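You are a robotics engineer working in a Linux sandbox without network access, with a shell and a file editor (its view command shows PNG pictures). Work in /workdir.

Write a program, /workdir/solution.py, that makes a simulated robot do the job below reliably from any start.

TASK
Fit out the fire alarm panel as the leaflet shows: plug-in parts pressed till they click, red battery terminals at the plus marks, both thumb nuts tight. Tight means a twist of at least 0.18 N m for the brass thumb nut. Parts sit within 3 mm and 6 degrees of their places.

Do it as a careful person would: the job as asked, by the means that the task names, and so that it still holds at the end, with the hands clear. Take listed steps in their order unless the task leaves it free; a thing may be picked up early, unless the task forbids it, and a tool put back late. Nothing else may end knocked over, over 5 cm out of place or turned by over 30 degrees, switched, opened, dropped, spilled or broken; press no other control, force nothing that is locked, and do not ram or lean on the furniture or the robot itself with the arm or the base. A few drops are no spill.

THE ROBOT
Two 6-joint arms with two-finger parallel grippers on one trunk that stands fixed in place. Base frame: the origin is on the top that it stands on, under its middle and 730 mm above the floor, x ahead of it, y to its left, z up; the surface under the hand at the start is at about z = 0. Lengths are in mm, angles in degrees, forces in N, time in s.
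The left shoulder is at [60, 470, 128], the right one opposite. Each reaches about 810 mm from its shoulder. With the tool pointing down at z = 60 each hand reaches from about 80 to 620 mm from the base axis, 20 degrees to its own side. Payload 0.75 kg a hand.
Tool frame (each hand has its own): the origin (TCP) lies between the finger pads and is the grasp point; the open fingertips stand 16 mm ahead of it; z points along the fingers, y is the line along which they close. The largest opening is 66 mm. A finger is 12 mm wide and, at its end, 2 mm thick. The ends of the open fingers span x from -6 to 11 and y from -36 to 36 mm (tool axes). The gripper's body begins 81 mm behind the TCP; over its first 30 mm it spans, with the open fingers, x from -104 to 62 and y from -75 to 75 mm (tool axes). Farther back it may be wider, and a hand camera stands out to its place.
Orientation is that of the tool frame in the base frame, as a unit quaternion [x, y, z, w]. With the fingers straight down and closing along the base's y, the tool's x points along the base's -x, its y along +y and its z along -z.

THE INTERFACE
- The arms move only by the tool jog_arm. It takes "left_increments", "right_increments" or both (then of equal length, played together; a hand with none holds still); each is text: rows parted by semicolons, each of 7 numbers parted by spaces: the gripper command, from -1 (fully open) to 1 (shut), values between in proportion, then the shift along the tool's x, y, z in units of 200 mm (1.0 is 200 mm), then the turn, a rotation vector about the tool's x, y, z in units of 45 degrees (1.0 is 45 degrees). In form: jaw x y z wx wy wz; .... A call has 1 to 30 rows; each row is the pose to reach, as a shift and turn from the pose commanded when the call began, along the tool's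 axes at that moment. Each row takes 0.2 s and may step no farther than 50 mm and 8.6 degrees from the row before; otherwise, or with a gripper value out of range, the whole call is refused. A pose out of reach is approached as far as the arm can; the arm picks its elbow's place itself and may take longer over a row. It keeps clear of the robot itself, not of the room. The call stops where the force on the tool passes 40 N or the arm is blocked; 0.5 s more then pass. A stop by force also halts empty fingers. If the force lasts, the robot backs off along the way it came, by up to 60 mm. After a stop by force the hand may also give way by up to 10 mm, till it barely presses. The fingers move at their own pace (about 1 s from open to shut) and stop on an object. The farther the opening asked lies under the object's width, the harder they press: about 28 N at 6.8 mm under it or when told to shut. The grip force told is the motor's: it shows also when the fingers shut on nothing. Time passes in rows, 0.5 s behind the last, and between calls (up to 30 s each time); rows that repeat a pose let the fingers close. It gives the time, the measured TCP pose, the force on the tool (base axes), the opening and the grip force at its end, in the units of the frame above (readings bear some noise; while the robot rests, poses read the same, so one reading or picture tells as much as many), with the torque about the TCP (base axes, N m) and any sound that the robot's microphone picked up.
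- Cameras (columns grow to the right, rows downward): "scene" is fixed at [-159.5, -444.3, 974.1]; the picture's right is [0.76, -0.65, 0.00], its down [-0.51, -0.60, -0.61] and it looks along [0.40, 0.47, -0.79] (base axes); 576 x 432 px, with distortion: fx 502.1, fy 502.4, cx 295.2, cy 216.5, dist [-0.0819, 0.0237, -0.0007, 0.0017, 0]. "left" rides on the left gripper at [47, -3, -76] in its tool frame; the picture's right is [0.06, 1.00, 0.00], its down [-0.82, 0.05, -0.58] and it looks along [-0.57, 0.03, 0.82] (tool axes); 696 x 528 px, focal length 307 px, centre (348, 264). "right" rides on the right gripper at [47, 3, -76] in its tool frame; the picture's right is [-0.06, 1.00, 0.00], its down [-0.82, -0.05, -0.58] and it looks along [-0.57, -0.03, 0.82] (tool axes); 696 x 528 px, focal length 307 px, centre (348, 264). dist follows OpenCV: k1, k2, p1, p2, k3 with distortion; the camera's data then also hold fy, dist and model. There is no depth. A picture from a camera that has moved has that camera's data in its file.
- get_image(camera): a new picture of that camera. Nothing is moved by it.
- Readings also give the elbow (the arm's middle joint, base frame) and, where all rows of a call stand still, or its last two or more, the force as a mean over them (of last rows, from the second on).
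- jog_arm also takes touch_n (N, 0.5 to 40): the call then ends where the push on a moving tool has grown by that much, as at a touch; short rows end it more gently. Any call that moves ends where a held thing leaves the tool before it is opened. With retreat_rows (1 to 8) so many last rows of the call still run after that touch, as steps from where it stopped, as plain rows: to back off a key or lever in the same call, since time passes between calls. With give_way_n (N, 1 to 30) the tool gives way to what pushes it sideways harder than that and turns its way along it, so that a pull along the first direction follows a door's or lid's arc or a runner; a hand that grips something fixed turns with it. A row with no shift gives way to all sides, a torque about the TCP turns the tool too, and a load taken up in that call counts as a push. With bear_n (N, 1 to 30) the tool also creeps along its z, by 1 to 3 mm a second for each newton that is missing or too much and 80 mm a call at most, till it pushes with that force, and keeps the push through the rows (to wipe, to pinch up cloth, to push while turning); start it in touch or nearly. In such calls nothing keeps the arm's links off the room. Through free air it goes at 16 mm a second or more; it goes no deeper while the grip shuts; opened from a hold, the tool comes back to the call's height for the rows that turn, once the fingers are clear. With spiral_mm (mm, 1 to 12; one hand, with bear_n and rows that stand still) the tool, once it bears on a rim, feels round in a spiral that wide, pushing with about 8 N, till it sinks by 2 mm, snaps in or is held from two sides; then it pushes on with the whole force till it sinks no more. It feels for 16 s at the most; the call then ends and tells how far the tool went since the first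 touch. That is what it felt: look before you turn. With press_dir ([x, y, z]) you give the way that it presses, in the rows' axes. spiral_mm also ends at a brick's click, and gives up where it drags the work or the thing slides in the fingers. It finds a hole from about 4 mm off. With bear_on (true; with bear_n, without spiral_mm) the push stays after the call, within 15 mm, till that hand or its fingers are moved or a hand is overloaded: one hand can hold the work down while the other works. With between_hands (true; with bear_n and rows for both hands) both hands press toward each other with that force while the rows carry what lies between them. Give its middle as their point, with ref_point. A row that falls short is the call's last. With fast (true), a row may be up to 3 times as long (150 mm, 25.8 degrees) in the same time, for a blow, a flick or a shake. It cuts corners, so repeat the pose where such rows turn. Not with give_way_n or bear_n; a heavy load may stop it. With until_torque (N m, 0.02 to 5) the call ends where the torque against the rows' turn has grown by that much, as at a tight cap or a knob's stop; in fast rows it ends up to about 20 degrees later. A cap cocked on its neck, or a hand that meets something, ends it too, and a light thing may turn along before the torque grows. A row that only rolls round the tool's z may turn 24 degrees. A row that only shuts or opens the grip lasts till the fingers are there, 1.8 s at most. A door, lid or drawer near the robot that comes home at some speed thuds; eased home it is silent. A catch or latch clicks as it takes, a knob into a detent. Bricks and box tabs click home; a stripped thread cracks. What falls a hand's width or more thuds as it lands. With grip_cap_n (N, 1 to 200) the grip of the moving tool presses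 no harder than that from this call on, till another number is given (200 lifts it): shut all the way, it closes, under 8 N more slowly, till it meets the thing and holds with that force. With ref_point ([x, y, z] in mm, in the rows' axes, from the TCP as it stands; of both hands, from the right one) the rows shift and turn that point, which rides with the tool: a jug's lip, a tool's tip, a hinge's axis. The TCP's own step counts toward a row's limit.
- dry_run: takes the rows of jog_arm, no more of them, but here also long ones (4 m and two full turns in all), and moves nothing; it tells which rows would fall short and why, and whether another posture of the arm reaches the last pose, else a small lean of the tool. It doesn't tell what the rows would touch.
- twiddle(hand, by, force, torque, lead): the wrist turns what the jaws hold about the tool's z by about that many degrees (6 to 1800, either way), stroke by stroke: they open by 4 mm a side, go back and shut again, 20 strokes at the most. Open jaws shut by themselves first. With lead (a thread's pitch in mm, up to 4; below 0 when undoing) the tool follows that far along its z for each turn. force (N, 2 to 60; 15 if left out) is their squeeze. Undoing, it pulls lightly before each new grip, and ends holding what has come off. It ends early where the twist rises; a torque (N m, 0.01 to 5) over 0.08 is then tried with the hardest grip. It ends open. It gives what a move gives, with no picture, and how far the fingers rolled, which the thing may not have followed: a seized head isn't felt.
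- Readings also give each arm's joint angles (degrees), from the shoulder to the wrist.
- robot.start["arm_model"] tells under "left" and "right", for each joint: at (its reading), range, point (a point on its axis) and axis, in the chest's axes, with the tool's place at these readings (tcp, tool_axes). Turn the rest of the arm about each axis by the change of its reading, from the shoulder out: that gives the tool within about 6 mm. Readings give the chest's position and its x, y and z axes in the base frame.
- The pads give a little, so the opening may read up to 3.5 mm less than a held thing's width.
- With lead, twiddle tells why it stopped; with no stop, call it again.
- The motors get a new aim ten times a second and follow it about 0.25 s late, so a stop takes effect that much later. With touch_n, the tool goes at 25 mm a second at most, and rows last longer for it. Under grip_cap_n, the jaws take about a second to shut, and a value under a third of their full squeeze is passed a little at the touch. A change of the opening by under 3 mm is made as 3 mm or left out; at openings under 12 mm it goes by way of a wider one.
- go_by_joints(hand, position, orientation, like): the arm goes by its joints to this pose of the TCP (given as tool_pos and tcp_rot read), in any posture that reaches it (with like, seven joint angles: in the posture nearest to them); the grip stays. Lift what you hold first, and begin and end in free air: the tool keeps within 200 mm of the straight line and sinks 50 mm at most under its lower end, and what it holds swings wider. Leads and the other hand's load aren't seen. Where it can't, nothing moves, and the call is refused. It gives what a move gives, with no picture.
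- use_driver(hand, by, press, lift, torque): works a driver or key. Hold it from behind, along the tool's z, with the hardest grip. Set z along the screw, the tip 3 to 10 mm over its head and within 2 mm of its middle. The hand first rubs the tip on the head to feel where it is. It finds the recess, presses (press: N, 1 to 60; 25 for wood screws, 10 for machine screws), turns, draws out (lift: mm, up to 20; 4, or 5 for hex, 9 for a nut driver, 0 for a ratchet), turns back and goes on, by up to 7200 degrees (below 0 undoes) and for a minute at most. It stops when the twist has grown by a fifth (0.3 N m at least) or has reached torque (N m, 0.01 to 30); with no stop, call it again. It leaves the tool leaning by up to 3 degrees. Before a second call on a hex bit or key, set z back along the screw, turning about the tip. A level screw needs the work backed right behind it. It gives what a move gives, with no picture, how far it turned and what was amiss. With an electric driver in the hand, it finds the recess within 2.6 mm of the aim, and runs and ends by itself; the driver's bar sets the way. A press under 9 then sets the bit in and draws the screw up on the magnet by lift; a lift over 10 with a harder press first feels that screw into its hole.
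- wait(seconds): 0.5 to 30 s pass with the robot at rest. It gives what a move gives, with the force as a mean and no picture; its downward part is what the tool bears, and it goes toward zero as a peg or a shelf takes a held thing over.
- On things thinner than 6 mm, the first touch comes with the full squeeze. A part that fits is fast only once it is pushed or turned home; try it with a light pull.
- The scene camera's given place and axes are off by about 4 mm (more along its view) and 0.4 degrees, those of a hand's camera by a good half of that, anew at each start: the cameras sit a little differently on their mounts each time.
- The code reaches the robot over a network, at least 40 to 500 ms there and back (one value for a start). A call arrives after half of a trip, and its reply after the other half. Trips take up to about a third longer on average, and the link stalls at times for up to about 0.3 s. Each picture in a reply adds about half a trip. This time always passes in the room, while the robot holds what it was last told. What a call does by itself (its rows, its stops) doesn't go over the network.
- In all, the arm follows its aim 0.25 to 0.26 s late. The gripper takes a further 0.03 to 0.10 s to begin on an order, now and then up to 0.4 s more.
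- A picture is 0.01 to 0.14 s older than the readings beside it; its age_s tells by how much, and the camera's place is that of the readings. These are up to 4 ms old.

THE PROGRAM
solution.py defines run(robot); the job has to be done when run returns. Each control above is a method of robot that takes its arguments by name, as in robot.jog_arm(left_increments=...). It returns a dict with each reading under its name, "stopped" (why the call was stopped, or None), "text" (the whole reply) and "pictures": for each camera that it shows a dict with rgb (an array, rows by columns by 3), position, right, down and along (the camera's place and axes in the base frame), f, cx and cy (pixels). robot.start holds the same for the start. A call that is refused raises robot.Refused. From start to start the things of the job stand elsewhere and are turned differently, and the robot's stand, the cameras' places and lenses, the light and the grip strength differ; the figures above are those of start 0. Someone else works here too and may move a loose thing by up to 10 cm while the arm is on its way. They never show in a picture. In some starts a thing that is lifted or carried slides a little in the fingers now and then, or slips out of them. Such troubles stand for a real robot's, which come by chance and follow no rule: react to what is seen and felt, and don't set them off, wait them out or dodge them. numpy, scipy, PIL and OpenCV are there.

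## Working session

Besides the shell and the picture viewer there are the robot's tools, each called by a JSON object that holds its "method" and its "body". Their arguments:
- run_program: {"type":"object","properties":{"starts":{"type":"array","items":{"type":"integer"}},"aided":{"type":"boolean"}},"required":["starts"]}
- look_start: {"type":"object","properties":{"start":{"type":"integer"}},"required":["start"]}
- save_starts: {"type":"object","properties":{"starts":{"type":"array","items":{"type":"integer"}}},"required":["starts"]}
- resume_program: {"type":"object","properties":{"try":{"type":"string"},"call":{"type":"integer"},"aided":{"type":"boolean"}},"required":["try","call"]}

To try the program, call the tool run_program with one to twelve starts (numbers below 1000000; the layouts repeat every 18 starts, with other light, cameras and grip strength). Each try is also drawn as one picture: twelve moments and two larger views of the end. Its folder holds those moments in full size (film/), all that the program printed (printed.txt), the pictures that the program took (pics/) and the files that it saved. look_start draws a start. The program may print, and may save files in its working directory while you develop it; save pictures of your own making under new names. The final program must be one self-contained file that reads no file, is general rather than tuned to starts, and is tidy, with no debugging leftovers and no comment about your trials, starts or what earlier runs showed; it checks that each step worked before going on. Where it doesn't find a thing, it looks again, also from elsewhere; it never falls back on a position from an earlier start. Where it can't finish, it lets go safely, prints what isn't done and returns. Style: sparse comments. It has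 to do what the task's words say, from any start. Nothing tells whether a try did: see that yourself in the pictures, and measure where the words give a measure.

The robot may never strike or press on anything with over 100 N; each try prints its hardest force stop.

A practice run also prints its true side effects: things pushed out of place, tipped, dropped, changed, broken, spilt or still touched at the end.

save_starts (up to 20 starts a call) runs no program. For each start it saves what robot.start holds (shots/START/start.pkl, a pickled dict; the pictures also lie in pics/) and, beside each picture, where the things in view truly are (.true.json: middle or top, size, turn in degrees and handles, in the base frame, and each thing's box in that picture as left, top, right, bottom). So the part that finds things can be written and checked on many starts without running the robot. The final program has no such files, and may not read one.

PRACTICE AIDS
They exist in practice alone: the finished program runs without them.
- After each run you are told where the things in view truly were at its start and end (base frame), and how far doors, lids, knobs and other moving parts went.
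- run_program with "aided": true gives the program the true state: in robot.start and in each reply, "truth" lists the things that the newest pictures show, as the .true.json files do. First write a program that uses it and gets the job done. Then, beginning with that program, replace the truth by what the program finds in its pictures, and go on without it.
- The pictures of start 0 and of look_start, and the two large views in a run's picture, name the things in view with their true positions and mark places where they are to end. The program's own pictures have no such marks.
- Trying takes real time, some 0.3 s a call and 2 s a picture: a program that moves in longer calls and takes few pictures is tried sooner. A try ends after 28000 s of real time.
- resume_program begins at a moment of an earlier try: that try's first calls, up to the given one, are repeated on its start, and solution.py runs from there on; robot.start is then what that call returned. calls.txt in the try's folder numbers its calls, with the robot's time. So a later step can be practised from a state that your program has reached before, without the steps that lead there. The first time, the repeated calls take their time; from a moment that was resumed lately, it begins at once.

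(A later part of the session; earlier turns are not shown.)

{"method": "run_program", "body": {"starts": [0,1,2,3,4,5,6,7,10,11,12,13]}}

```text
start 0: the program ran to its end; ended at 1250 s after 490 calls; force stops 2, the hardest at 51 N; side effects: none; picture: runs/014_start0/film.png
truly, at the start (base frame, mm): standby battery middle [426.0, -213.0, 29.0], turned -86.0 degrees; standby battery middle [438.0, -320.0, 29.0], turned 113.0 degrees; red clamp bar middle [335.0, -273.0, 5.0], turned -78.0 degrees; red zone module middle [250.0, 251.0, 9.0], turned -86.0 degrees; green terminal plug middle [123.0, 151.0, 8.0], turned -147.0 degrees; yellow zone module middle [202.0, 421.0, 9.0], turned 10.0 degrees; green terminal plug middle [225.0, 95.0, 8.0], turned 14.0 degrees; green zone module middle [424.0, 292.0, 9.0], turned 109.0 degrees; green terminal plug middle [182.0, 168.0, 8.0], turned 94.0 degrees; blue zone module middle [361.0, 490.0, 9.0], turned 147.0 degrees; green terminal plug middle [201.0, 49.0, 8.0], turned -13.0 degrees; purple fuse middle [553.0, 421.0, 6.0], turned 35.0 degrees; orange fuse middle [492.0, 272.0, 6.0], turned -148.0 degrees; brown fuse middle [333.0, 308.0, 6.0], turned 118.0 degrees; white relay middle [288.0, 320.0, 11.0], turned 90.0 degrees; white relay middle [582.0, 315.0, 11.0], turned -14.0 degrees
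truly, at the end (base frame, mm): standby battery middle [389.0, -31.0, 33.0], turned -90.0 degrees; standby battery middle [390.0, -75.0, 33.0], turned -90.0 degrees; red clamp bar middle [384.0, -51.0, 69.0], turned -97.0 degrees; red zone module middle [250.0, 251.0, 9.0], turned -86.0 degrees; green terminal plug middle [123.0, 151.0, 8.0], turned -147.0 degrees; yellow zone module middle [202.0, 421.0, 9.0], turned 10.0 degrees; green terminal plug middle [225.0, 95.0, 8.0], turned 14.0 degrees; green zone module middle [424.0, 292.0, 9.0], turned 109.0 degrees; green terminal plug middle [182.0, 168.0, 8.0], turned 94.0 degrees; blue zone module middle [361.0, 490.0, 9.0], turned 147.0 degrees; green terminal plug middle [201.0, 49.0, 8.0], turned -13.0 degrees; purple fuse middle [553.0, 421.0, 6.0], turned 35.0 degrees; orange fuse middle [492.0, 272.0, 6.0], turned -148.0 degrees; brown fuse middle [333.0, 308.0, 6.0], turned 118.0 degrees; white relay middle [288.0, 320.0, 11.0], turned 90.0 degrees; white relay middle [582.0, 315.0, 11.0], turned -14.0 degrees

start 1: the program ran to its end; ended at 597 s after 238 calls; force stops 0; side effects: none; picture: runs/014_start1/film.png
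truly, at the start (base frame, mm): standby battery middle [441.0, -256.0, 29.0], turned 136.0 degrees; standby battery middle [270.0, -269.0, 29.0], turned 30.0 degrees; red clamp bar middle [355.0, -316.0, 5.0], turned 99.0 degrees; red zone module middle [506.0, 342.0, 9.0], turned 133.0 degrees; green terminal plug middle [258.0, 201.0, 8.0], turned -83.0 degrees; yellow zone module middle [438.0, 247.0, 9.0], turned -121.0 degrees; green terminal plug middle [251.0, 75.0, 8.0], turned -121.0 degrees; green zone module middle [179.0, 335.0, 9.0], turned -172.0 degrees; green terminal plug middle [160.0, 11.0, 8.0], turned -175.0 degrees; blue zone module middle [186.0, 181.0, 9.0], turned -57.0 degrees; green terminal plug middle [209.0, -56.0, 8.0], turned 30.0 degrees; purple fuse middle [122.0, 262.0, 6.0], turned 135.0 degrees; orange fuse middle [275.0, 334.0, 6.0], turned 114.0 degrees; brown fuse middle [259.0, 397.0, 6.0], turned 9.0 degrees; white relay middle [533.0, 270.0, 11.0], turned 35.0 degrees; white relay middle [322.0, 227.0, 11.0], turned -36.0 degrees
truly, at the end (base frame, mm): standby battery middle [441.0, -256.0, 29.0], turned 136.0 degrees; standby battery middle [270.0, -269.0, 29.0], turned 30.0 degrees; red clamp bar middle [355.0, -316.0, 5.0], turned 99.0 degrees; red zone module middle [506.0, 342.0, 9.0], turned 133.0 degrees; green terminal plug middle [388.0, 52.0, 21.0], turned -90.0 degrees; yellow zone module middle [438.0, 247.0, 9.0], turned -121.0 degrees; green terminal plug middle [388.0, 12.0, 21.0], turned 91.0 degrees; green zone module middle [179.0, 335.0, 9.0], turned -172.0 degrees; green terminal plug middle [160.0, 11.0, 8.0], turned -175.0 degrees; blue zone module middle [445.0, 12.0, 30.0], turned 90.0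 degrees; green terminal plug middle [209.0, -56.0, 8.0], turned 30.0 degrees; purple fuse middle [122.0, 262.0, 6.0], turned 135.0 degrees; orange fuse middle [332.0, 102.0, 26.0], turned 90.0 degrees; brown fuse middle [332.0, 74.0, 26.0], turned -89.0 degrees; white relay middle [533.0, 270.0, 11.0], turned 35.0 degrees; white relay middle [322.0, 227.0, 11.0], turned -36.0 degrees

start 2: the program ran to its end; ended at 1814 s after 720 calls; force stops 0; side effects: none; picture: runs/014_start2/film.png
truly, at the start (base frame, mm): standby battery middle [448.0, -240.0, 29.0], turned -176.0 degrees; standby battery middle [545.0, -307.0, 29.0], turned 49.0 degrees; red clamp bar middle [378.0, -338.0, 5.0], turned 85.0 degrees; red zone module middle [158.0, 26.0, 9.0], turned -82.0 degrees; green terminal plug middle [242.0, 144.0, 11.0], turned -105.0 degrees; yellow zone module middle [222.0, 207.0, 9.0], turned -112.0 degrees; green terminal plug middle [223.0, 50.0, 8.0], turned 140.0 degrees; green zone module middle [498.0, 363.0, 9.0], turned 0.0 degrees; green terminal plug middle [212.0, -35.0, 8.0], turned 175.0 degrees; blue zone module middle [240.0, 388.0, 9.0], turned -36.0 degrees; green terminal plug middle [230.0, -84.0, 8.0], turned 120.0 degrees; purple fuse middle [331.0, 259.0, 6.0], turned 69.0 degrees; orange fuse middle [416.0, 256.0, 6.0], turned -173.0 degrees; brown fuse middle [384.0, 363.0, 6.0], turned -105.0 degrees; white relay middle [480.0, 281.0, 11.0], turned 85.0 degrees; white relay middle [183.0, 311.0, 11.0], turned 94.0 degrees
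truly, at the end (base frame, mm): standby battery middle [391.0, -80.0, 33.0], turned -90.0 degrees; standby battery middle [391.0, -124.0, 33.0], turned -90.0 degrees; red clamp bar middle [390.0, -103.0, 61.0], turned 90.0 degrees; red zone module middle [158.0, 26.0, 9.0], turned -82.0 degrees; green terminal plug middle [223.0, 50.0, 8.0], turned 140.0 degrees; green zone module middle [498.0, 363.0, 9.0], turned 0.0 degrees; green terminal plug middle [212.0, -35.0, 8.0], turned 175.0 degrees; blue zone module middle [240.0, 388.0, 9.0], turned -36.0 degrees; green terminal plug middle [230.0, -84.0, 8.0], turned 120.0 degrees; purple fuse middle [331.0, 259.0, 6.0], turned 69.0 degrees; orange fuse middle [416.0, 256.0, 6.0], turned -173.0 degrees; brown fuse middle [384.0, 363.0, 6.0], turned -105.0 degrees; white relay middle [480.0, 281.0, 11.0], turned 85.0 degrees; white relay middle [183.0, 311.0, 11.0], turned 94.0 degrees; clear fuse cover middle [332.0, 102.0, 25.0], turned -90.0 degrees; brass thumb nut middle [390.0, -50.0, 78.0], turned -37.0 degrees

start 3: the program ran to its end; ended at 618 s after 233 calls; force stops 0; side effects: none; picture: runs/014_start3/film.png
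truly, at the start (base frame, mm): standby battery middle [406.0, -231.0, 29.0], turned -134.0 degrees; standby battery middle [537.0, -284.0, 29.0], turned -154.0 degrees; red clamp bar middle [214.0, -263.0, 5.0], turned -86.0 degrees; red zone module middle [399.0, 232.0, 9.0], turned -146.0 degrees; green terminal plug middle [129.0, 191.0, 8.0], turned -15.0 degrees; yellow zone module middle [484.0, 274.0, 9.0], turned -149.0 degrees; green terminal plug middle [219.0, 29.0, 8.0], turned 145.0 degrees; green zone module middle [397.0, 449.0, 9.0], turned 161.0 degrees; green terminal plug middle [263.0, 31.0, 8.0], turned -146.0 degrees; blue zone module middle [211.0, 232.0, 9.0], turned -65.0 degrees; green terminal plug middle [203.0, -79.0, 8.0], turned -95.0 degrees; purple fuse middle [574.0, 344.0, 6.0], turned 37.0 degrees; orange fuse middle [462.0, 347.0, 6.0], turned 132.0 degrees; brown fuse middle [296.0, 363.0, 6.0], turned -61.0 degrees; white relay middle [318.0, 293.0, 11.0], turned -165.0 degrees; white relay middle [204.0, 315.0, 11.0], turned -84.0 degrees
truly, at the end (base frame, mm): standby battery middle [406.0, -231.0, 29.0], turned -134.0 degrees; standby battery middle [537.0, -284.0, 29.0], turned -154.0 degrees; red clamp bar middle [214.0, -263.0, 5.0], turned -86.0 degrees; red zone module middle [399.0, 232.0, 9.0], turned -146.0 degrees; green terminal plug middle [129.0, 191.0, 8.0], turned -15.0 degrees; yellow zone module middle [445.0, 92.0, 30.0], turned 90.0 degrees; green terminal plug middle [219.0, 29.0, 8.0], turned 145.0 degrees; green zone module middle [445.0, 52.0, 30.0], turned -91.0 degrees; green terminal plug middle [263.0, 31.0, 8.0], turned -146.0 degrees; blue zone module middle [445.0, 12.0, 30.0], turned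 90.0 degrees; green terminal plug middle [203.0, -79.0, 8.0], turned -95.0 degrees; purple fuse middle [574.0, 344.0, 6.0], turned 37.0 degrees; orange fuse middle [462.0, 347.0, 6.0], turned 132.0 degrees; brown fuse middle [296.0, 363.0, 6.0], turned -61.0 degrees; white relay middle [332.0, -13.0, 28.0], turned -91.0 degrees; white relay middle [204.0, 315.0, 11.0], turned -84.0 degrees

start 4: the program ran to its end; ended at 2401 s after 931 calls; force stops 0; side effects: none; picture: runs/014_start4/film.png
truly, at the start (base frame, mm): standby battery middle [418.0, -212.0, 29.0], turned -60.0 degrees; standby battery middle [405.0, -281.0, 29.0], turned -84.0 degrees; red clamp bar middle [321.0, -277.0, 5.0], turned -89.0 degrees; red zone module middle [330.0, 350.0, 9.0], turned -140.0 degrees; green terminal plug middle [129.0, 42.0, 8.0], turned 6.0 degrees; yellow zone module middle [213.0, 441.0, 9.0], turned 135.0 degrees; green terminal plug middle [79.0, 45.0, 8.0], turned 95.0 degrees; green zone module middle [230.0, 218.0, 9.0], turned 121.0 degrees; green terminal plug middle [233.0, 150.0, 8.0], turned -164.0 degrees; blue zone module middle [426.0, 339.0, 9.0], turned -3.0 degrees; green terminal plug middle [153.0, -32.0, 8.0], turned 3.0 degrees; purple fuse middle [329.0, 272.0, 6.0], turned -29.0 degrees; orange fuse middle [257.0, 316.0, 6.0], turned -127.0 degrees; white relay middle [454.0, 249.0, 11.0], turned 111.0 degrees; white relay middle [250.0, -22.0, 11.0], turned -128.0 degrees; black buzzer middle [392.0, 250.0, 11.0], turned -135.0 degrees
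truly, at the end (base frame, mm): standby battery middle [391.0, -79.0, 33.0], turned -90.0 degrees; standby battery middle [390.0, -125.0, 33.0], turned -90.0 degrees; red clamp bar middle [390.0, -103.0, 61.0], turned -90.0 degrees; red zone module middle [330.0, 350.0, 9.0], turned -140.0 degrees; green terminal plug middle [129.0, 42.0, 8.0], turned 6.0 degrees; yellow zone module middle [213.0, 441.0, 9.0], turned 135.0 degrees; green terminal plug middle [79.0, 45.0, 8.0], turned 95.0 degrees; green zone module middle [230.0, 218.0, 9.0], turned 121.0 degrees; green terminal plug middle [233.0, 150.0, 8.0], turned -164.0 degrees; blue zone module middle [426.0, 339.0, 9.0], turned -3.0 degrees; green terminal plug middle [153.0, -32.0, 8.0], turned 3.0 degrees; purple fuse middle [329.0, 272.0, 6.0], turned -29.0 degrees; orange fuse middle [257.0, 316.0, 6.0], turned -127.0 degrees; brown fuse middle [490.0, 384.0, 6.0], turned 141.0 degrees; white relay middle [454.0, 249.0, 11.0], turned 111.0 degrees; white relay middle [250.0, -22.0, 11.0], turned -128.0 degrees

start 5: the program ran to its end; ended at 852 s after 331 calls; force stops 0; side effects: none; picture: runs/014_start5/film.png
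truly, at the start (base frame, mm): standby battery middle [393.0, -219.0, 29.0], turned -88.0 degrees; standby battery middle [373.0, -315.0, 29.0], turned 141.0 degrees; red clamp bar middle [562.0, -330.0, 5.0], turned 8.0 degrees; red zone module middle [185.0, 348.0, 9.0], turned -83.0 degrees; green terminal plug middle [259.0, 132.0, 8.0], turned -9.0 degrees; yellow zone module middle [410.0, 258.0, 9.0], turned 172.0 degrees; green terminal plug middle [210.0, 104.0, 8.0], turned -8.0 degrees; green zone module middle [294.0, 255.0, 9.0], turned -93.0 degrees; green terminal plug middle [245.0, -122.0, 8.0], turned -14.0 degrees; blue zone module middle [98.0, 94.0, 9.0], turned 99.0 degrees; green terminal plug middle [173.0, -4.0, 8.0], turned 140.0 degrees; purple fuse middle [381.0, 384.0, 6.0], turned 37.0 degrees; orange fuse middle [103.0, 252.0, 6.0], turned 107.0 degrees; brown fuse middle [517.0, 258.0, 6.0], turned -146.0 degrees; white relay middle [457.0, 333.0, 11.0], turned -103.0 degrees; white relay middle [513.0, -75.0, 11.0], turned 98.0 degrees
truly, at the end (base frame, mm): standby battery middle [391.0, -81.0, 33.0], turned -90.0 degrees; standby battery middle [390.0, -125.0, 33.0], turned -90.0 degrees; red clamp bar middle [400.0, -99.0, 70.0], turned 103.0 degrees; red zone module middle [185.0, 348.0, 9.0], turned -83.0 degrees; green terminal plug middle [259.0, 132.0, 8.0], turned -9.0 degrees; yellow zone module middle [410.0, 258.0, 9.0], turned 172.0 degrees; green terminal plug middle [210.0, 104.0, 8.0], turned -8.0 degrees; green zone module middle [294.0, 255.0, 9.0], turned -93.0 degrees; green terminal plug middle [245.0, -122.0, 8.0], turned -14.0 degrees; blue zone module middle [98.0, 94.0, 9.0], turned 99.0 degrees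; green terminal plug middle [173.0, -4.0, 8.0], turned 140.0 degrees; purple fuse middle [381.0, 384.0, 6.0], turned 37.0 degrees; orange fuse middle [103.0, 252.0, 6.0], turned 107.0 degrees; brown fuse middle [517.0, 258.0, 6.0], turned -146.0 degrees; white relay middle [457.0, 333.0, 11.0], turned -103.0 degrees; white relay middle [513.0, -75.0, 11.0], turned 98.0 degrees

start 6: the program ran to its end; ended at 628 s after 235 calls; force stops 0; side effects: none; picture: runs/014_start6/film.png
truly, at the start (base frame, mm): standby battery middle [371.0, -93.0, 29.0], turned -78.0 degrees; standby battery middle [357.0, -200.0, 29.0], turned 146.0 degrees; red clamp bar middle [97.0, -137.0, 5.0], turned -54.0 degrees; red zone module middle [440.0, 443.0, 9.0], turned 146.0 degrees; green terminal plug middle [83.0, 136.0, 8.0], turned -95.0 degrees; yellow zone module middle [330.0, 413.0, 9.0], turned -147.0 degrees; green terminal plug middle [205.0, 243.0, 8.0], turned 50.0 degrees; green zone module middle [490.0, 455.0, 9.0], turned -177.0 degrees; green terminal plug middle [175.0, 43.0, 8.0], turned -44.0 degrees; blue zone module middle [57.0, 312.0, 9.0], turned -18.0 degrees; green terminal plug middle [137.0, 93.0, 8.0], turned 165.0 degrees; purple fuse middle [243.0, 519.0, 6.0], turned -106.0 degrees; orange fuse middle [248.0, 382.0, 6.0], turned -177.0 degrees; brown fuse middle [155.0, 359.0, 6.0], turned 41.0 degrees; white relay middle [306.0, 570.0, 11.0], turned 113.0 degrees; white relay middle [254.0, 439.0, 11.0], turned 134.0 degrees
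truly, at the end (base frame, mm): standby battery middle [371.0, -93.0, 29.0], turned -78.0 degrees; standby battery middle [357.0, -200.0, 29.0], turned 146.0 degrees; red clamp bar middle [97.0, -137.0, 5.0], turned -54.0 degrees; red zone module middle [440.0, 443.0, 9.0], turned 146.0 degrees; green terminal plug middle [83.0, 136.0, 8.0], turned -95.0 degrees; yellow zone module middle [330.0, 413.0, 9.0], turned -147.0 degrees; green terminal plug middle [205.0, 243.0, 8.0], turned 50.0 degrees; green zone module middle [490.0, 455.0, 9.0], turned -177.0 degrees; green terminal plug middle [175.0, 43.0, 8.0], turned -44.0 degrees; blue zone module middle [57.0, 312.0, 9.0], turned -18.0 degrees; green terminal plug middle [137.0, 93.0, 8.0], turned 165.0 degrees; purple fuse middle [282.0, 280.0, 26.0], turned 90.0 degrees; orange fuse middle [282.0, 252.0, 26.0], turned -89.0 degrees; brown fuse middle [282.0, 224.0, 26.0], turned -90.0 degrees; white relay middle [306.0, 570.0, 11.0], turned 113.0 degrees; white relay middle [254.0, 439.0, 11.0], turned 134.0 degrees

start 7: the program ran to its end; ended at 620 s after 245 calls; force stops 0; side effects: none; picture: runs/014_start7/film.png
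truly, at the start (base frame, mm): standby battery middle [345.0, -257.0, 29.0], turned -174.0 degrees; standby battery middle [509.0, -326.0, 29.0], turned -92.0 degrees; red clamp bar middle [278.0, -286.0, 5.0], turned -103.0 degrees; red zone module middle [379.0, 279.0, 9.0], turned 69.0 degrees; green terminal plug middle [182.0, 60.0, 8.0], turned -103.0 degrees; yellow zone module middle [533.0, 244.0, 9.0], turned -166.0 degrees; green terminal plug middle [256.0, 91.0, 8.0], turned 8.0 degrees; green zone module middle [397.0, 409.0, 9.0], turned 171.0 degrees; green terminal plug middle [175.0, -54.0, 8.0], turned -88.0 degrees; blue zone module middle [183.0, 221.0, 9.0], turned 37.0 degrees; green terminal plug middle [276.0, -55.0, 11.0], turned -92.0 degrees; purple fuse middle [313.0, 193.0, 6.0], turned 6.0 degrees; orange fuse middle [118.0, 153.0, 6.0], turned 65.0 degrees; brown fuse middle [525.0, 362.0, 6.0], turned 142.0 degrees; white relay middle [126.0, 101.0, 11.0], turned 7.0 degrees; white relay middle [186.0, 112.0, 11.0], turned -77.0 degrees
truly, at the end (base frame, mm): standby battery middle [345.0, -257.0, 29.0], turned -174.0 degrees; standby battery middle [509.0, -326.0, 29.0], turned -92.0 degrees; red clamp bar middle [278.0, -286.0, 5.0], turned -103.0 degrees; red zone module middle [445.0, 132.0, 30.0], turned 90.0 degrees; green terminal plug middle [182.0, 60.0, 8.0], turned -103.0 degrees; yellow zone module middle [445.0, 92.0, 30.0], turned 90.0 degrees; green terminal plug middle [256.0, 91.0, 8.0], turned 8.0 degrees; green zone module middle [397.0, 409.0, 9.0], turned 171.0 degrees; green terminal plug middle [175.0, -54.0, 8.0], turned -88.0 degrees; blue zone module middle [183.0, 221.0, 9.0], turned 37.0 degrees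; green terminal plug middle [388.0, 132.0, 21.0], turned -90.0 degrees; purple fuse middle [332.0, 130.0, 26.0], turned 90.0 degrees; orange fuse middle [118.0, 153.0, 6.0], turned 65.0 degrees; brown fuse middle [525.0, 362.0, 6.0], turned 142.0 degrees; white relay middle [126.0, 101.0, 11.0], turned 7.0 degrees; white relay middle [186.0, 112.0, 11.0], turned -77.0 degrees

start 10: the program ran to its end; ended at 2570 s after 967 calls; force stops 0; side effects: none; picture: runs/014_start10/film.png
truly, at the start (base frame, mm): standby battery middle [392.0, -234.0, 29.0], turned -133.0 degrees; standby battery middle [372.0, -346.0, 29.0], turned -32.0 degrees; red clamp bar middle [276.0, -305.0, 5.0], turned 59.0 degrees; red zone module middle [553.0, 209.0, 9.0], turned -34.0 degrees; green terminal plug middle [261.0, 191.0, 8.0], turned 156.0 degrees; yellow zone module middle [240.0, 248.0, 9.0], turned -173.0 degrees; green terminal plug middle [258.0, 75.0, 8.0], turned 58.0 degrees; green zone module middle [153.0, 322.0, 9.0], turned -52.0 degrees; green terminal plug middle [248.0, -89.0, 8.0], turned 98.0 degrees; blue zone module middle [442.0, 408.0, 9.0], turned 99.0 degrees; green terminal plug middle [226.0, -13.0, 8.0], turned -34.0 degrees; purple fuse middle [349.0, 316.0, 6.0], turned 140.0 degrees; orange fuse middle [490.0, 272.0, 6.0], turned 175.0 degrees; brown fuse middle [144.0, 167.0, 6.0], turned 163.0 degrees; white relay middle [97.0, 85.0, 11.0], turned -175.0 degrees; white relay middle [393.0, 251.0, 11.0], turned 89.0 degrees
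truly, at the end (base frame, mm): standby battery middle [391.0, -80.0, 33.0], turned -90.0 degrees; standby battery middle [390.0, -125.0, 33.0], turned -90.0 degrees; red clamp bar middle [390.0, -102.0, 61.0], turned 90.0 degrees; red zone module middle [553.0, 209.0, 9.0], turned -34.0 degrees; green terminal plug middle [261.0, 191.0, 8.0], turned 156.0 degrees; yellow zone module middle [240.0, 248.0, 9.0], turned -173.0 degrees; green terminal plug middle [258.0, 75.0, 8.0], turned 58.0 degrees; green zone module middle [153.0, 322.0, 9.0], turned -52.0 degrees; green terminal plug middle [248.0, -89.0, 8.0], turned 98.0 degrees; blue zone module middle [442.0, 408.0, 9.0], turned 99.0 degrees; green terminal plug middle [226.0, -13.0, 8.0], turned -34.0 degrees; purple fuse middle [349.0, 316.0, 6.0], turned 140.0 degrees; orange fuse middle [490.0, 272.0, 6.0], turned 175.0 degrees; brown fuse middle [144.0, 167.0, 6.0], turned 163.0 degrees; white relay middle [97.0, 85.0, 11.0], turned -175.0 degrees; white relay middle [393.0, 251.0, 11.0], turned 89.0 degrees

start 11: the program ran to its end; ended at 1101 s after 328 calls; force stops 0; side effects: none; picture: runs/014_start11/film.png
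truly, at the start (base frame, mm): standby battery middle [364.0, -213.0, 29.0], turned -86.0 degrees; standby battery middle [486.0, -274.0, 29.0], turned -124.0 degrees; red clamp bar middle [218.0, -252.0, 5.0], turned -2.0 degrees; red zone module middle [438.0, 290.0, 9.0], turned 19.0 degrees; green terminal plug middle [140.0, 129.0, 8.0], turned 49.0 degrees; yellow zone module middle [241.0, 199.0, 9.0], turned -83.0 degrees; green terminal plug middle [219.0, 77.0, 8.0], turned 87.0 degrees; green zone module middle [344.0, 453.0, 9.0], turned -164.0 degrees; green terminal plug middle [253.0, -21.0, 8.0], turned -141.0 degrees; blue zone module middle [325.0, 217.0, 9.0], turned -102.0 degrees; green terminal plug middle [132.0, -60.0, 8.0], turned 102.0 degrees; purple fuse middle [176.0, 78.0, 6.0], turned 100.0 degrees; orange fuse middle [462.0, 215.0, 6.0], turned 65.0 degrees; brown fuse middle [257.0, 262.0, 6.0], turned -88.0 degrees; white relay middle [586.0, 342.0, 11.0], turned 60.0 degrees; white relay middle [342.0, 339.0, 11.0], turned 105.0 degrees
truly, at the end (base frame, mm): standby battery middle [390.0, -80.0, 33.0], turned -90.0 degrees; standby battery middle [390.0, -124.0, 33.0], turned -90.0 degrees; red clamp bar middle [390.0, -103.0, 61.0], turned 89.0 degrees; red zone module middle [438.0, 290.0, 9.0], turned 19.0 degrees; green terminal plug middle [140.0, 129.0, 8.0], turned 49.0 degrees; yellow zone module middle [241.0, 199.0, 9.0], turned -83.0 degrees; green terminal plug middle [219.0, 77.0, 8.0], turned 87.0 degrees; green zone module middle [344.0, 453.0, 9.0], turned -164.0 degrees; green terminal plug middle [253.0, -21.0, 8.0], turned -141.0 degrees; blue zone module middle [325.0, 217.0, 9.0], turned -102.0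 degrees; green terminal plug middle [132.0, -60.0, 8.0], turned 102.0 degrees; purple fuse middle [176.0, 78.0, 6.0], turned 100.0 degrees; orange fuse middle [462.0, 215.0, 6.0], turned 65.0 degrees; brown fuse middle [257.0, 262.0, 6.0], turned -88.0 degrees; white relay middle [586.0, 342.0, 11.0], turned 60.0 degrees; white relay middle [342.0, 339.0, 11.0], turned 105.0 degrees

start 12: the program ran to its end; ended at 715 s after 313 calls; force stops 4, the hardest at 46 N; side effects: none; picture: runs/014_start12/film.png
truly, at the start (base frame, mm): standby battery middle [272.0, -230.0, 29.0], turned -135.0 degrees; standby battery middle [442.0, -232.0, 29.0], turned -45.0 degrees; red clamp bar middle [559.0, -315.0, 5.0], turned 31.0 degrees; red zone module middle [186.0, 282.0, 9.0], turned -50.0 degrees; green terminal plug middle [216.0, 134.0, 8.0], turned -36.0 degrees; yellow zone module middle [425.0, 254.0, 9.0], turned -66.0 degrees; green terminal plug middle [263.0, 37.0, 8.0], turned 80.0 degrees; green zone module middle [562.0, 254.0, 9.0], turned -144.0 degrees; green terminal plug middle [182.0, 80.0, 8.0], turned -33.0 degrees; blue zone module middle [512.0, 331.0, 9.0], turned 25.0 degrees; green terminal plug middle [175.0, -66.0, 8.0], turned -177.0 degrees; purple fuse middle [431.0, 352.0, 6.0], turned 135.0 degrees; orange fuse middle [162.0, -13.0, 6.0], turned 41.0 degrees; brown fuse middle [162.0, 388.0, 6.0], turned 66.0 degrees; white relay middle [283.0, 344.0, 11.0], turned 144.0 degrees; white relay middle [266.0, 213.0, 11.0], turned 126.0 degrees
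truly, at the end (base frame, mm): standby battery middle [390.0, -125.0, 33.0], turned -90.0 degrees; standby battery middle [390.0, -81.0, 33.0], turned -90.0 degrees; red clamp bar middle [387.0, -101.0, 69.0], turned 87.0 degrees; red zone module middle [186.0, 282.0, 9.0], turned -50.0 degrees; green terminal plug middle [216.0, 134.0, 8.0], turned -36.0 degrees; yellow zone module middle [425.0, 254.0, 9.0], turned -66.0 degrees; green terminal plug middle [263.0, 37.0, 8.0], turned 80.0 degrees; green zone module middle [562.0, 254.0, 9.0], turned -144.0 degrees; green terminal plug middle [182.0, 80.0, 8.0], turned -33.0 degrees; blue zone module middle [512.0, 331.0, 9.0], turned 25.0 degrees; green terminal plug middle [175.0, -66.0, 8.0], turned -177.0 degrees; purple fuse middle [431.0, 352.0, 6.0], turned 135.0 degrees; orange fuse middle [162.0, -13.0, 6.0], turned 41.0 degrees; brown fuse middle [162.0, 388.0, 6.0], turned 66.0 degrees; white relay middle [283.0, 344.0, 11.0], turned 144.0 degrees; white relay middle [266.0, 213.0, 11.0], turned 126.0 degrees

start 13: the program ran to its end; ended at 1466 s after 587 calls; force stops 0; side effects: none; picture: runs/014_start13/film.png
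truly, at the start (base frame, mm): standby battery middle [397.0, -138.0, 29.0], turned 0.0 degrees; standby battery middle [333.0, -249.0, 29.0], turned 95.0 degrees; red clamp bar middle [181.0, -116.0, 5.0], turned 2.0 degrees; red zone module middle [499.0, 400.0, 9.0], turned 131.0 degrees; green terminal plug middle [295.0, 327.0, 8.0], turned 88.0 degrees; yellow zone module middle [445.0, 510.0, 9.0], turned 114.0 degrees; green terminal plug middle [190.0, 160.0, 8.0], turned -139.0 degrees; green zone module middle [449.0, 316.0, 9.0], turned -107.0 degrees; green terminal plug middle [173.0, 4.0, 8.0], turned -107.0 degrees; blue zone module middle [279.0, 469.0, 9.0], turned 119.0 degrees; green terminal plug middle [143.0, 46.0, 8.0], turned 161.0 degrees; purple fuse middle [219.0, 354.0, 6.0], turned 130.0 degrees; orange fuse middle [343.0, 287.0, 6.0], turned 101.0 degrees; brown fuse middle [592.0, 394.0, 6.0], turned -118.0 degrees; white relay middle [69.0, 218.0, 11.0], turned -155.0 degrees; white relay middle [349.0, 435.0, 11.0], turned 53.0 degrees
truly, at the end (base frame, mm): standby battery middle [391.0, 21.0, 33.0], turned -90.0 degrees; standby battery middle [390.0, -25.0, 33.0], turned -90.0 degrees; red clamp bar middle [389.0, -2.0, 61.0], turned 90.0 degrees; red zone module middle [499.0, 400.0, 9.0], turned 131.0 degrees; green terminal plug middle [295.0, 327.0, 8.0], turned 88.0 degrees; yellow zone module middle [445.0, 510.0, 9.0], turned 114.0 degrees; green terminal plug middle [190.0, 160.0, 8.0], turned -139.0 degrees; green zone module middle [449.0, 316.0, 9.0], turned -107.0 degrees; green terminal plug middle [173.0, 4.0, 8.0], turned -107.0 degrees; blue zone module middle [279.0, 469.0, 9.0], turned 119.0 degrees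; green terminal plug middle [143.0, 46.0, 8.0], turned 161.0 degrees; purple fuse middle [219.0, 354.0, 6.0], turned 130.0 degrees; orange fuse middle [343.0, 287.0, 6.0], turned 101.0 degrees; brown fuse middle [592.0, 394.0, 6.0], turned -118.0 degrees; white relay middle [69.0, 218.0, 11.0], turned -155.0 degrees; white relay middle [349.0, 435.0, 11.0], turned 53.0 degrees
```

```bash
cd /workdir; for s in 0 1 2 3 4 5 6 7 10 11 12 13; do echo "== $s: $(grep -c PLAN runs/014_start$s/log.txt) plans, spirals $(grep -c SPIRAL runs/014_start$s/log.txt), again $(grep -c AGAIN runs/014_start$s/log.txt)"; grep -h -E "TROUBLE|GAVE|Error" runs/014_start$s/log.txt | cut -d' ' -f2- | cut -c1-110 | uniq -c; done
```

```text
== 0: 14 plans, spirals 6, again 4
      6 TROUBLE the fuse cover sits badly in the fingers
      1 TROUBLE the right arm was stopped in row 3 (right hand): the force on the tool passed its limit at 51 N (the r
      1 TROUBLE the right arm was stopped in row 3 (right hand): the force on the tool passed its limit at 40 N (the r
      1 TROUBLE the right arm was stopped in row 7 (right hand): the held thing left the tool; the commanded pose is n
      1 GAVE UP the thumb nut was not found
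== 1: 13 plans, spirals 2, again 1
      1 TROUBLE the left arm was stopped in row 6 (left hand): the held thing left the tool; the commanded pose is now
== 2: 16 plans, spirals 24, again 23
      1 TROUBLE the right arm was stopped in row 6 (right hand): the held thing left the tool; the commanded pose is n
     11 TROUBLE the thumb nut sits badly in the fingers
      1 GAVE UP the thumb nut could not be fitted
== 3: 11 plans, spirals 7, again 3
== 4: 19 plans, spirals 38, again 36
      2 TROUBLE the fuse cover is not where it was
      1 TROUBLE the right arm was stopped in row 7 (right hand): the held thing left the tool; the commanded pose is n
      1 TROUBLE the thumb nut does not go into its place
      3 TROUBLE the thumb nut sits badly in the fingers
      1 TROUBLE the thumb nut does not go into its place
      2 TROUBLE the thumb nut sits badly in the fingers
      1 TROUBLE the thumb nut does not go into its place
      1 TROUBLE the thumb nut sits badly in the fingers
      2 TROUBLE the thumb nut does not go into its place
      1 GAVE UP the thumb nut could not be fitted
== 5: 8 plans, spirals 3, again 0
      1 TROUBLE the clamp bar sits badly in the fingers
      1 TROUBLE the right arm was stopped in row 7 (right hand): the held thing left the tool; the commanded pose is n
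      1 GAVE UP the thumb nut was not found
== 6: 10 plans, spirals 1, again 0
      1 TROUBLE the hand does not get to the brown fuse
== 7: 11 plans, spirals 0, again 0
      1 TROUBLE the purple fuse is not where it was
== 10: 17 plans, spirals 40, again 39
      1 TROUBLE the right arm was stopped in row 6 (right hand): the held thing left the tool; the commanded pose is n
      1 TROUBLE the thumb nut is not where it was
      1 TROUBLE the thumb nut sits badly in the fingers
      9 TROUBLE the thumb nut does not go into its place
      1 GAVE UP the thumb nut could not be fitted
== 11: 8 plans, spirals 4, again 2
      1 TROUBLE the right arm was stopped in row 6 (right hand): the held thing left the tool; the commanded pose is n
      1 TROUBLE the thumb nut sits badly in the fingers
      1 TROUBLE the right arm was stopped in row 6 (right hand): the held thing left the tool; the commanded pose is n
      1 GAVE UP the thumb nut was not found
== 12: 8 plans, spirals 4, again 2
      1 TROUBLE the fuse cover is not where it was
      1 TROUBLE the thumb nut sits badly in the fingers
      4 TROUBLE in recover the right arm was stopped in row 6 (right hand): the force on the tool passed its limit at 
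      1 GAVE UP the right hand does not get free
== 13: 17 plans, spirals 16, again 14
      1 TROUBLE the left arm was stopped in row 7 (left hand): the held thing left the tool; the commanded pose is now
      1 TROUBLE the thumb nut is not where it was
      1 TROUBLE the left arm was stopped in row 3 (left hand): the arm was blocked (hand on something outside); the co
      1 TROUBLE the thumb nut does not go into its place
      1 TROUBLE the thumb nut is not where it was
      7 TROUBLE the thumb nut sits badly in the fingers
      1 GAVE UP the thumb nut could not be fitted
```

```bash
cd /workdir; grep -A42 -m1 "PLAN thumb nut" runs/014_start2/log.txt | cut -c1-200
```

```text
283/119 PLAN thumb nut right cost 0.0 26.0 40.0 [ -90.16 -204.16    9.  ] (0, 0, 1) -> [  0.  -50.   65.8] True [ 48.  13. 116.   0.  52.  -8.] [52. 39. 57.  0. 84. -9.]
283/119    way 0 0 1.0
287/121    hover 29 0.74 [ 0.01  0.09 -0.49  0.03 -0.01 -0.47]
290/122       settle [ 0.36  0.07 -0.58 -0.09 -0.06  0.15]
290/122    at grip [ 0.36  0.07 -0.58 -0.09 -0.06  0.15] [ 0.3 -0.4  1.4]
291/123    gap 24.8 26.0
292/124    way 0 70 1.0
296/126    in hand 30 0.65 [-0.34  0.23 -0.44 -0.11 -0.76  0.04] 0.90
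296/126    panel 30 right 0.83 1028 doubt 0.7 tool [-1.27 -1.02  0.16  0.15 -0.2  -0.07]
298/127       settle [ 0.87 -0.78 -0.63 -0.03  0.21 -0.29]
299/128       settle [ 1.42 -0.22  0.86  0.11 -0.31  0.05]
299/128    above [-1.45  0.21 10.33 -0.11  0.31 -0.05] [-0.9 -0.6  0.4]
302/129    TEXT ["right joints allow a turn about the tool's z of: [180.0, -160.0]"]
302/129    bears [-0.34  0.56  5.67  0.09  0.05 -0.39] [ 0.  -1.4  1.7] 
319/130    TEXT ["right joints allow a turn about the tool's z of: [180.0, -160.0]", 'the right tool went since the first touch: [0.0, 0.0, -0.3]']
319/130    SPIRAL [-0.52  0.32  5.25 -0.32  0.34 -1.17] [-4.99 -6.5   3.1 ] 
320/131    TEXT ["right joints allow a turn about the tool's z of: [260.0, -80.0]", 'stopped in row 6 (right hand): the held thing left the tool; the commanded pose is now the measured one']
320/131    stopped: stopped in row 6 (right hand): the held thing left the tool; the commanded pose is now the measured one
320/131 TROUBLE the right arm was stopped in row 6 (right hand): the held thing left the tool; the commanded pose is now the measured one
320/131 LOST thumb nut [ 16.81 -62.07  88.6 ] [1.9 1.3 0.5]
322/132 survey right [  19.69 -138.05  168.79] 38.4 ['thumb nut']
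322/132    way 0 0 1.0
328/134 survey right [  19.78 -258.05  168.79] 17.2 ['thumb nut']
328/134    way 0 0 1.0
331/136    missed thumb nut [ -24.63 -236.22    9.  ] [0.52 0.36 1.   0.02]
331/136 survey right [-220.31 -138.25  168.79] 8.2 ['thumb nut']
331/136    way 0 0 1.0
335/138 survey left [-100.74  381.85  168.79] 5.8 ['thumb nut']
335/138    way 0 0 1.0
340/139    way 0 0 1.0
343/141 survey left [-100.45   21.85  168.79] 4.4 ['thumb nut']
343/141    way 0 0 1.0
351/143 survey left [109.26 382.02 168.79] 3.8 ['thumb nut']
351/143    way 0 0 1.0
357/145 survey right [-220.22 -258.25  168.79] 3.3 ['thumb nut']
357/145    way 0 0 1.0
363/146    way 0 0 1.0
367/148 survey left [-220.64  261.75  168.79] 2.8 ['thumb nut']
367/148    way 0 0 1.0
372/149    way 0 0 1.0
378/151 survey right [ 109.78 -257.98  168.79] 2.6 ['thumb nut']
378/151    way 0 0 1.0
387/152    way 0 0 1.0
```

```bash
cd /workdir; sed -n '129,134p' runs/014_start2/calls.txt | cut -c1-700; for s in 2 4 10; do echo == $s; grep -h -E "  (bears|SPIRAL|back|on|pull|in hand) |AGAIN|PLAN thumb" runs/014_start$s/log.txt | awk '/PLAN thumb/{n++} n==2' | head -24 | cut -c1-170; done
```

```text
129 320.4 s jog_arm
130 321.9 s jog_arm
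131 327.9 s jog_arm
132 328.0 s get_image
133 330.9 s jog_arm
134 331.1 s get_image
== 2
531/197 PLAN thumb nut right cost 0.0 26.0 40.0 [ -24.63 -236.22    9.  ] (0, 0, 1) -> [  0.  -50.   65.8] True [ 37.  17. 109.   0.  54.  -2.] [52. 39. 57.  0. 84. -9.]
552/206    in hand 56 0.76 [-0.04  0.07 -0.65 -0.06 -1.16  0.01] 0.98
558/209    bears [ 2.77 -0.48 18.37 -0.21  0.23 -0.52] [-0.4 -2.   5.4] 
575/210    SPIRAL [ 5.69 -1.59 18.03 -0.16  0.33 -1.37] [ 5.1  2.  10.9] 
577/211    back [-3.82  0.47 18.51] [1.9 0.9 8.7] -0.05272217025257251 -162.8742929354868
582/212    on [-9.76  7.05 18.37] [ 1.9  4.9 10.1] -0.021957519592300113 162.0976598888667
585/214    pull [-7.1   7.89 23.18] [-0.4  0.1 -1.1]
587/215    pull [-5.94  9.88 29.63] [ 1.8  1.  -1. ]
588/216    pull [-2.29 10.36 38.55] [ 0.7  1.3 -1.6]
588/216    AGAIN thumb nut
596/221    in hand 57 0.69 [ 0.9   0.03 -5.15  0.21 -0.7  -0.05] 0.91
603/225    in hand 58 0.78 [ 0.03 -0.02 -0.08  0.1  -0.08 -0.02] 0.99
== 4
582/220 PLAN thumb nut right cost 0.0 26.0 40.0 [-233.15  -88.1     9.  ] (0, 0, 1) -> [  0.  -50.   65.8] True [ 76.  17. 108.   1.  53. -10.] [ 52.  38.  59.   1.  81. 
603/228    in hand 63 0.55 [ 0.25  0.08  1.48 -0.05  0.33  0.01] 0.81
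609/231    bears [-13.93  11.93  18.31   0.67   0.45   2.18] [-11.02   5.05   6.2 ] 
626/232    SPIRAL [-15.66  10.61  18.03  -0.64  -1.42  -2.61] [4.57 6.72 9.6 ] 
628/233    back [-19.47   2.56  18.28] [-1.59 -2.71  3.  ] 0.010832674123818048 -161.9890285589649
633/234    on [-27.09  16.79 -11.99] [ 0.6  0.6 -1. ] 0.02965924592923693 131.82654360772204
636/236    pull [-26.62  18.64  -8.44] [ 0.01 -2.2  -0.7 ]
637/237    pull [-23.37  18.91  -4.8 ] [-0.   0.4 -2. ]
638/238    pull [-21.99  20.03   3.02] [ 0.1  0.6 -1.8]
638/238    AGAIN thumb nut
646/242    in hand 64 0.70 [-0.35  0.15 -0.59 -0.05  6.65  0.04] 0.85
652/245    bears [-1.34  0.27 18.19 -0.21  0.21  0.3 ] [-0.8 -0.   5.8] 
669/246    SPIRAL [-1.62  0.48 17.89 -1.11  0.7  -1.01] [-3.48 -5.12  6.3 ] 
671/247    back [-10.12   3.98  18.51] [-1.3   0.19  3.2 ] -0.021141133208255156 -163.11678340772698
676/248    on [ 0.3  -5.16 17.45] [3.3  1.11 6.6 ] 0.011450896140556627 161.91098100069246
679/250    pull [ 1.57 -0.8  22.17] [ 0.3  0.8 -1.3]
680/251    pull [ 2.56  2.54 32.76] [ 1.09  1.9  -1.2 ]
682/252    pull [ 4.84  6.9  42.66] [ 1.1  0.6 -2.5]
682/252    AGAIN thumb nut
691/257    in hand 65 0.62 [-0.61 -0.31 -3.09  0.35 -3.46 -0.04] 0.86
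697/260    bears [ 3.    0.76 20.78  0.65 -0.41  0.14] [-0.39 -2.    6.6 ] 
714/261    SPIRAL [ 2.92 -0.25 20.89 -0.2   0.19  0.63] [1.2  0.41 3.7 ] 
716/262    back [-6.1  -2.61 21.11] [1.79 2.11 5.  ] 0.018413128367752857 -161.98459942767826
721/263    on [-1.76 -5.48 20.4 ] [2.39 1.41 6.9 ] 0.047648479077754914 161.70278715639716
== 10
603/222 PLAN thumb nut right cost 1.2 26.0 40.0 [-238.96  -58.58    9.  ] (0, 0, -1) -> [-245.  -61.   18.] False [79. 23. 99. -3. 58. 15.] [ 79.  22. 100.  -3.  58.  13.
```

```bash
cd /workdir; for s in 0 2 4 5 10 11 12 13; do echo == $s; grep -h -E "  (above|bears|SPIRAL|back|on|pull) |AGAIN|PLAN thumb|LOST|since" runs/014_start$s/log.txt | awk '/PLAN thumb/{n++} n==1 && !/PLAN/' | head -6 | sed 's/TEXT.*first touch/went/' | cut -c1-130; done
```

```text
== 0
543/236    above [-0.17  0.88  5.3  -0.1  -0.06 -0.12] [2.5 4.5 5.5]
546/237    bears [-0.24  1.05  5.26  0.13 -0.07  0.11] [2.7 4.2 7.3] 
563/238    went: [0.3, 0.5, -1.1]']
563/238    SPIRAL [-0.01  1.5   3.84  0.28 -0.31  0.14] [ 1.4 -2.3 11.1] 
566/239    back [-2.56 -1.02  3.9 ] [-2.5 -5.1  1.6] -0.01904669219878281 -162.01956951482765
571/240    on [-1.68 -1.85  2.78] [-4.7 -8.7  0.6] 0.04402018152973915 162.389864842765
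== 2
299/128    above [-1.45  0.21 10.33 -0.11  0.31 -0.05] [-0.9 -0.6  0.4]
302/129    bears [-0.34  0.56  5.67  0.09  0.05 -0.39] [ 0.  -1.4  1.7] 
319/130    went: [0.0, 0.0, -0.3]']
319/130    SPIRAL [-0.52  0.32  5.25 -0.32  0.34 -1.17] [-4.99 -6.5   3.1 ] 
320/131 LOST thumb nut [ 16.81 -62.07  88.6 ] [1.9 1.3 0.5]
== 4
381/154    above [-1.28  0.92  8.68 -0.11  0.18  0.48] [2.19 1.91 5.2 ]
383/155    bears [-0.99  1.07  8.46 -0.03  0.1   0.48] [2.19 3.21 6.1 ] 
391/156    went: [1.8, -0.5, -3.5]', 'stopped in row 3 (right hand): it sank and bears again, or is held from two sides; the comma
391/156    SPIRAL [ 0.77  0.5   5.16 -0.07  0.22  0.02] [-0.3 -0.1  3. ] 
393/157 LOST thumb nut [ 17.23 -60.39  91.97] [1.59 2.21 0.  ]
== 5
388/159    above [ 0.58 -1.59  9.05 -0.06  0.16 -0.38] [0.19 1.3  3.8 ]
390/160    bears [ 0.67 -1.53  9.05 -0.05  0.15 -0.38] [-0.2  0.8  4.4] 
407/161    went: [-0.4, 1.8, -3.6]']
407/161    SPIRAL [ 0.28  0.37  5.33  0.47  0.17 -0.42] [-2.68 -4.21 11.8 ] 
409/162    back [ 1.83 -0.08  1.56] [-0.1  0.5 -0.1] -0.37912974110957604 -159.95373430440017
414/163    on [0.82 1.   0.2 ] [-1.99 -2.51  9.4 ] -0.007564226451634846 159.59089734794367
== 10
366/152    above [ 1.46  0.56  9.32  0.14 -0.17  0.12] [-0.  -1.   0.3]
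368/153    bears [ 2.51  1.49  8.83  0.54 -0.41 -0.02] [-0.  -0.2  2.8] 
386/154    went: [-2.1, -0.7, -3.4]']
386/154    SPIRAL [ 0.32  0.62  5.29  0.85 -0.1  -0.51] [ 7.54 10.07  8.8 ] 
387/155 LOST thumb nut [ 13.45 -64.17  92.98] [ 0.2 -1.2 -0.5]
== 11
380/132    above [ 0.15 -0.89  8.78 -0.25  0.1   0.09] [0.59 1.3  0.8 ]
382/133    bears [-0.01  0.22  5.31 -0.01  0.05  0.01] [-0.3  0.8  4.8] 
400/134    went: [0.1, 0.2, -0.3]']
400/134    SPIRAL [ 0.04  0.54  5.09 -0.02  0.15 -0.22] [4.57 5.33 2.7 ] 
402/135 LOST thumb nut [ 14.28 -63.78  93.26] [-1.49 -1.41 -0.7 ]
== 12
388/155    above [-0.73 -0.81  7.86 -0.27  0.02 -0.17] [1.8  0.71 6.2 ]
391/156    bears [-0.67 -0.54  7.84 -0.14  0.03  0.09] [2.09 1.01 6.9 ] 
408/157    went: [1.1, 1.7, -3.6]']
408/157    SPIRAL [ 0.26  1.11  4.06  0.32 -0.05  0.99] [-2.48 -2.92  4.9 ] 
410/158    back [0.42 0.12 0.63] [2.59 1.32 3.2 ] -0.3025066229468864 -159.96332582051002
415/159    on [-0.23  0.49 -1.04] [-0.49 -1.5   6.  ] 0.017075319336367644 160.08580217693046
== 13
420/154    above [-0.66 -0.12 12.19  0.23 -0.05  0.26] [-0.2  0.1  1. ]
422/155    bears [-0.12 -0.26  5.92  0.03 -0.1   0.51] [-1.91  2.29  2.5 ] 
439/156    went: [-0.5, 0.9, -1.0]']
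439/156    SPIRAL [-0.9   0.57  4.93  0.32  0.55  1.62] [ 0.89  1.8  -1.1 ] 
441/157 LOST thumb nut [-18.21 -59.13  87.59] [-2.22  3.09 -1.1 ]
```

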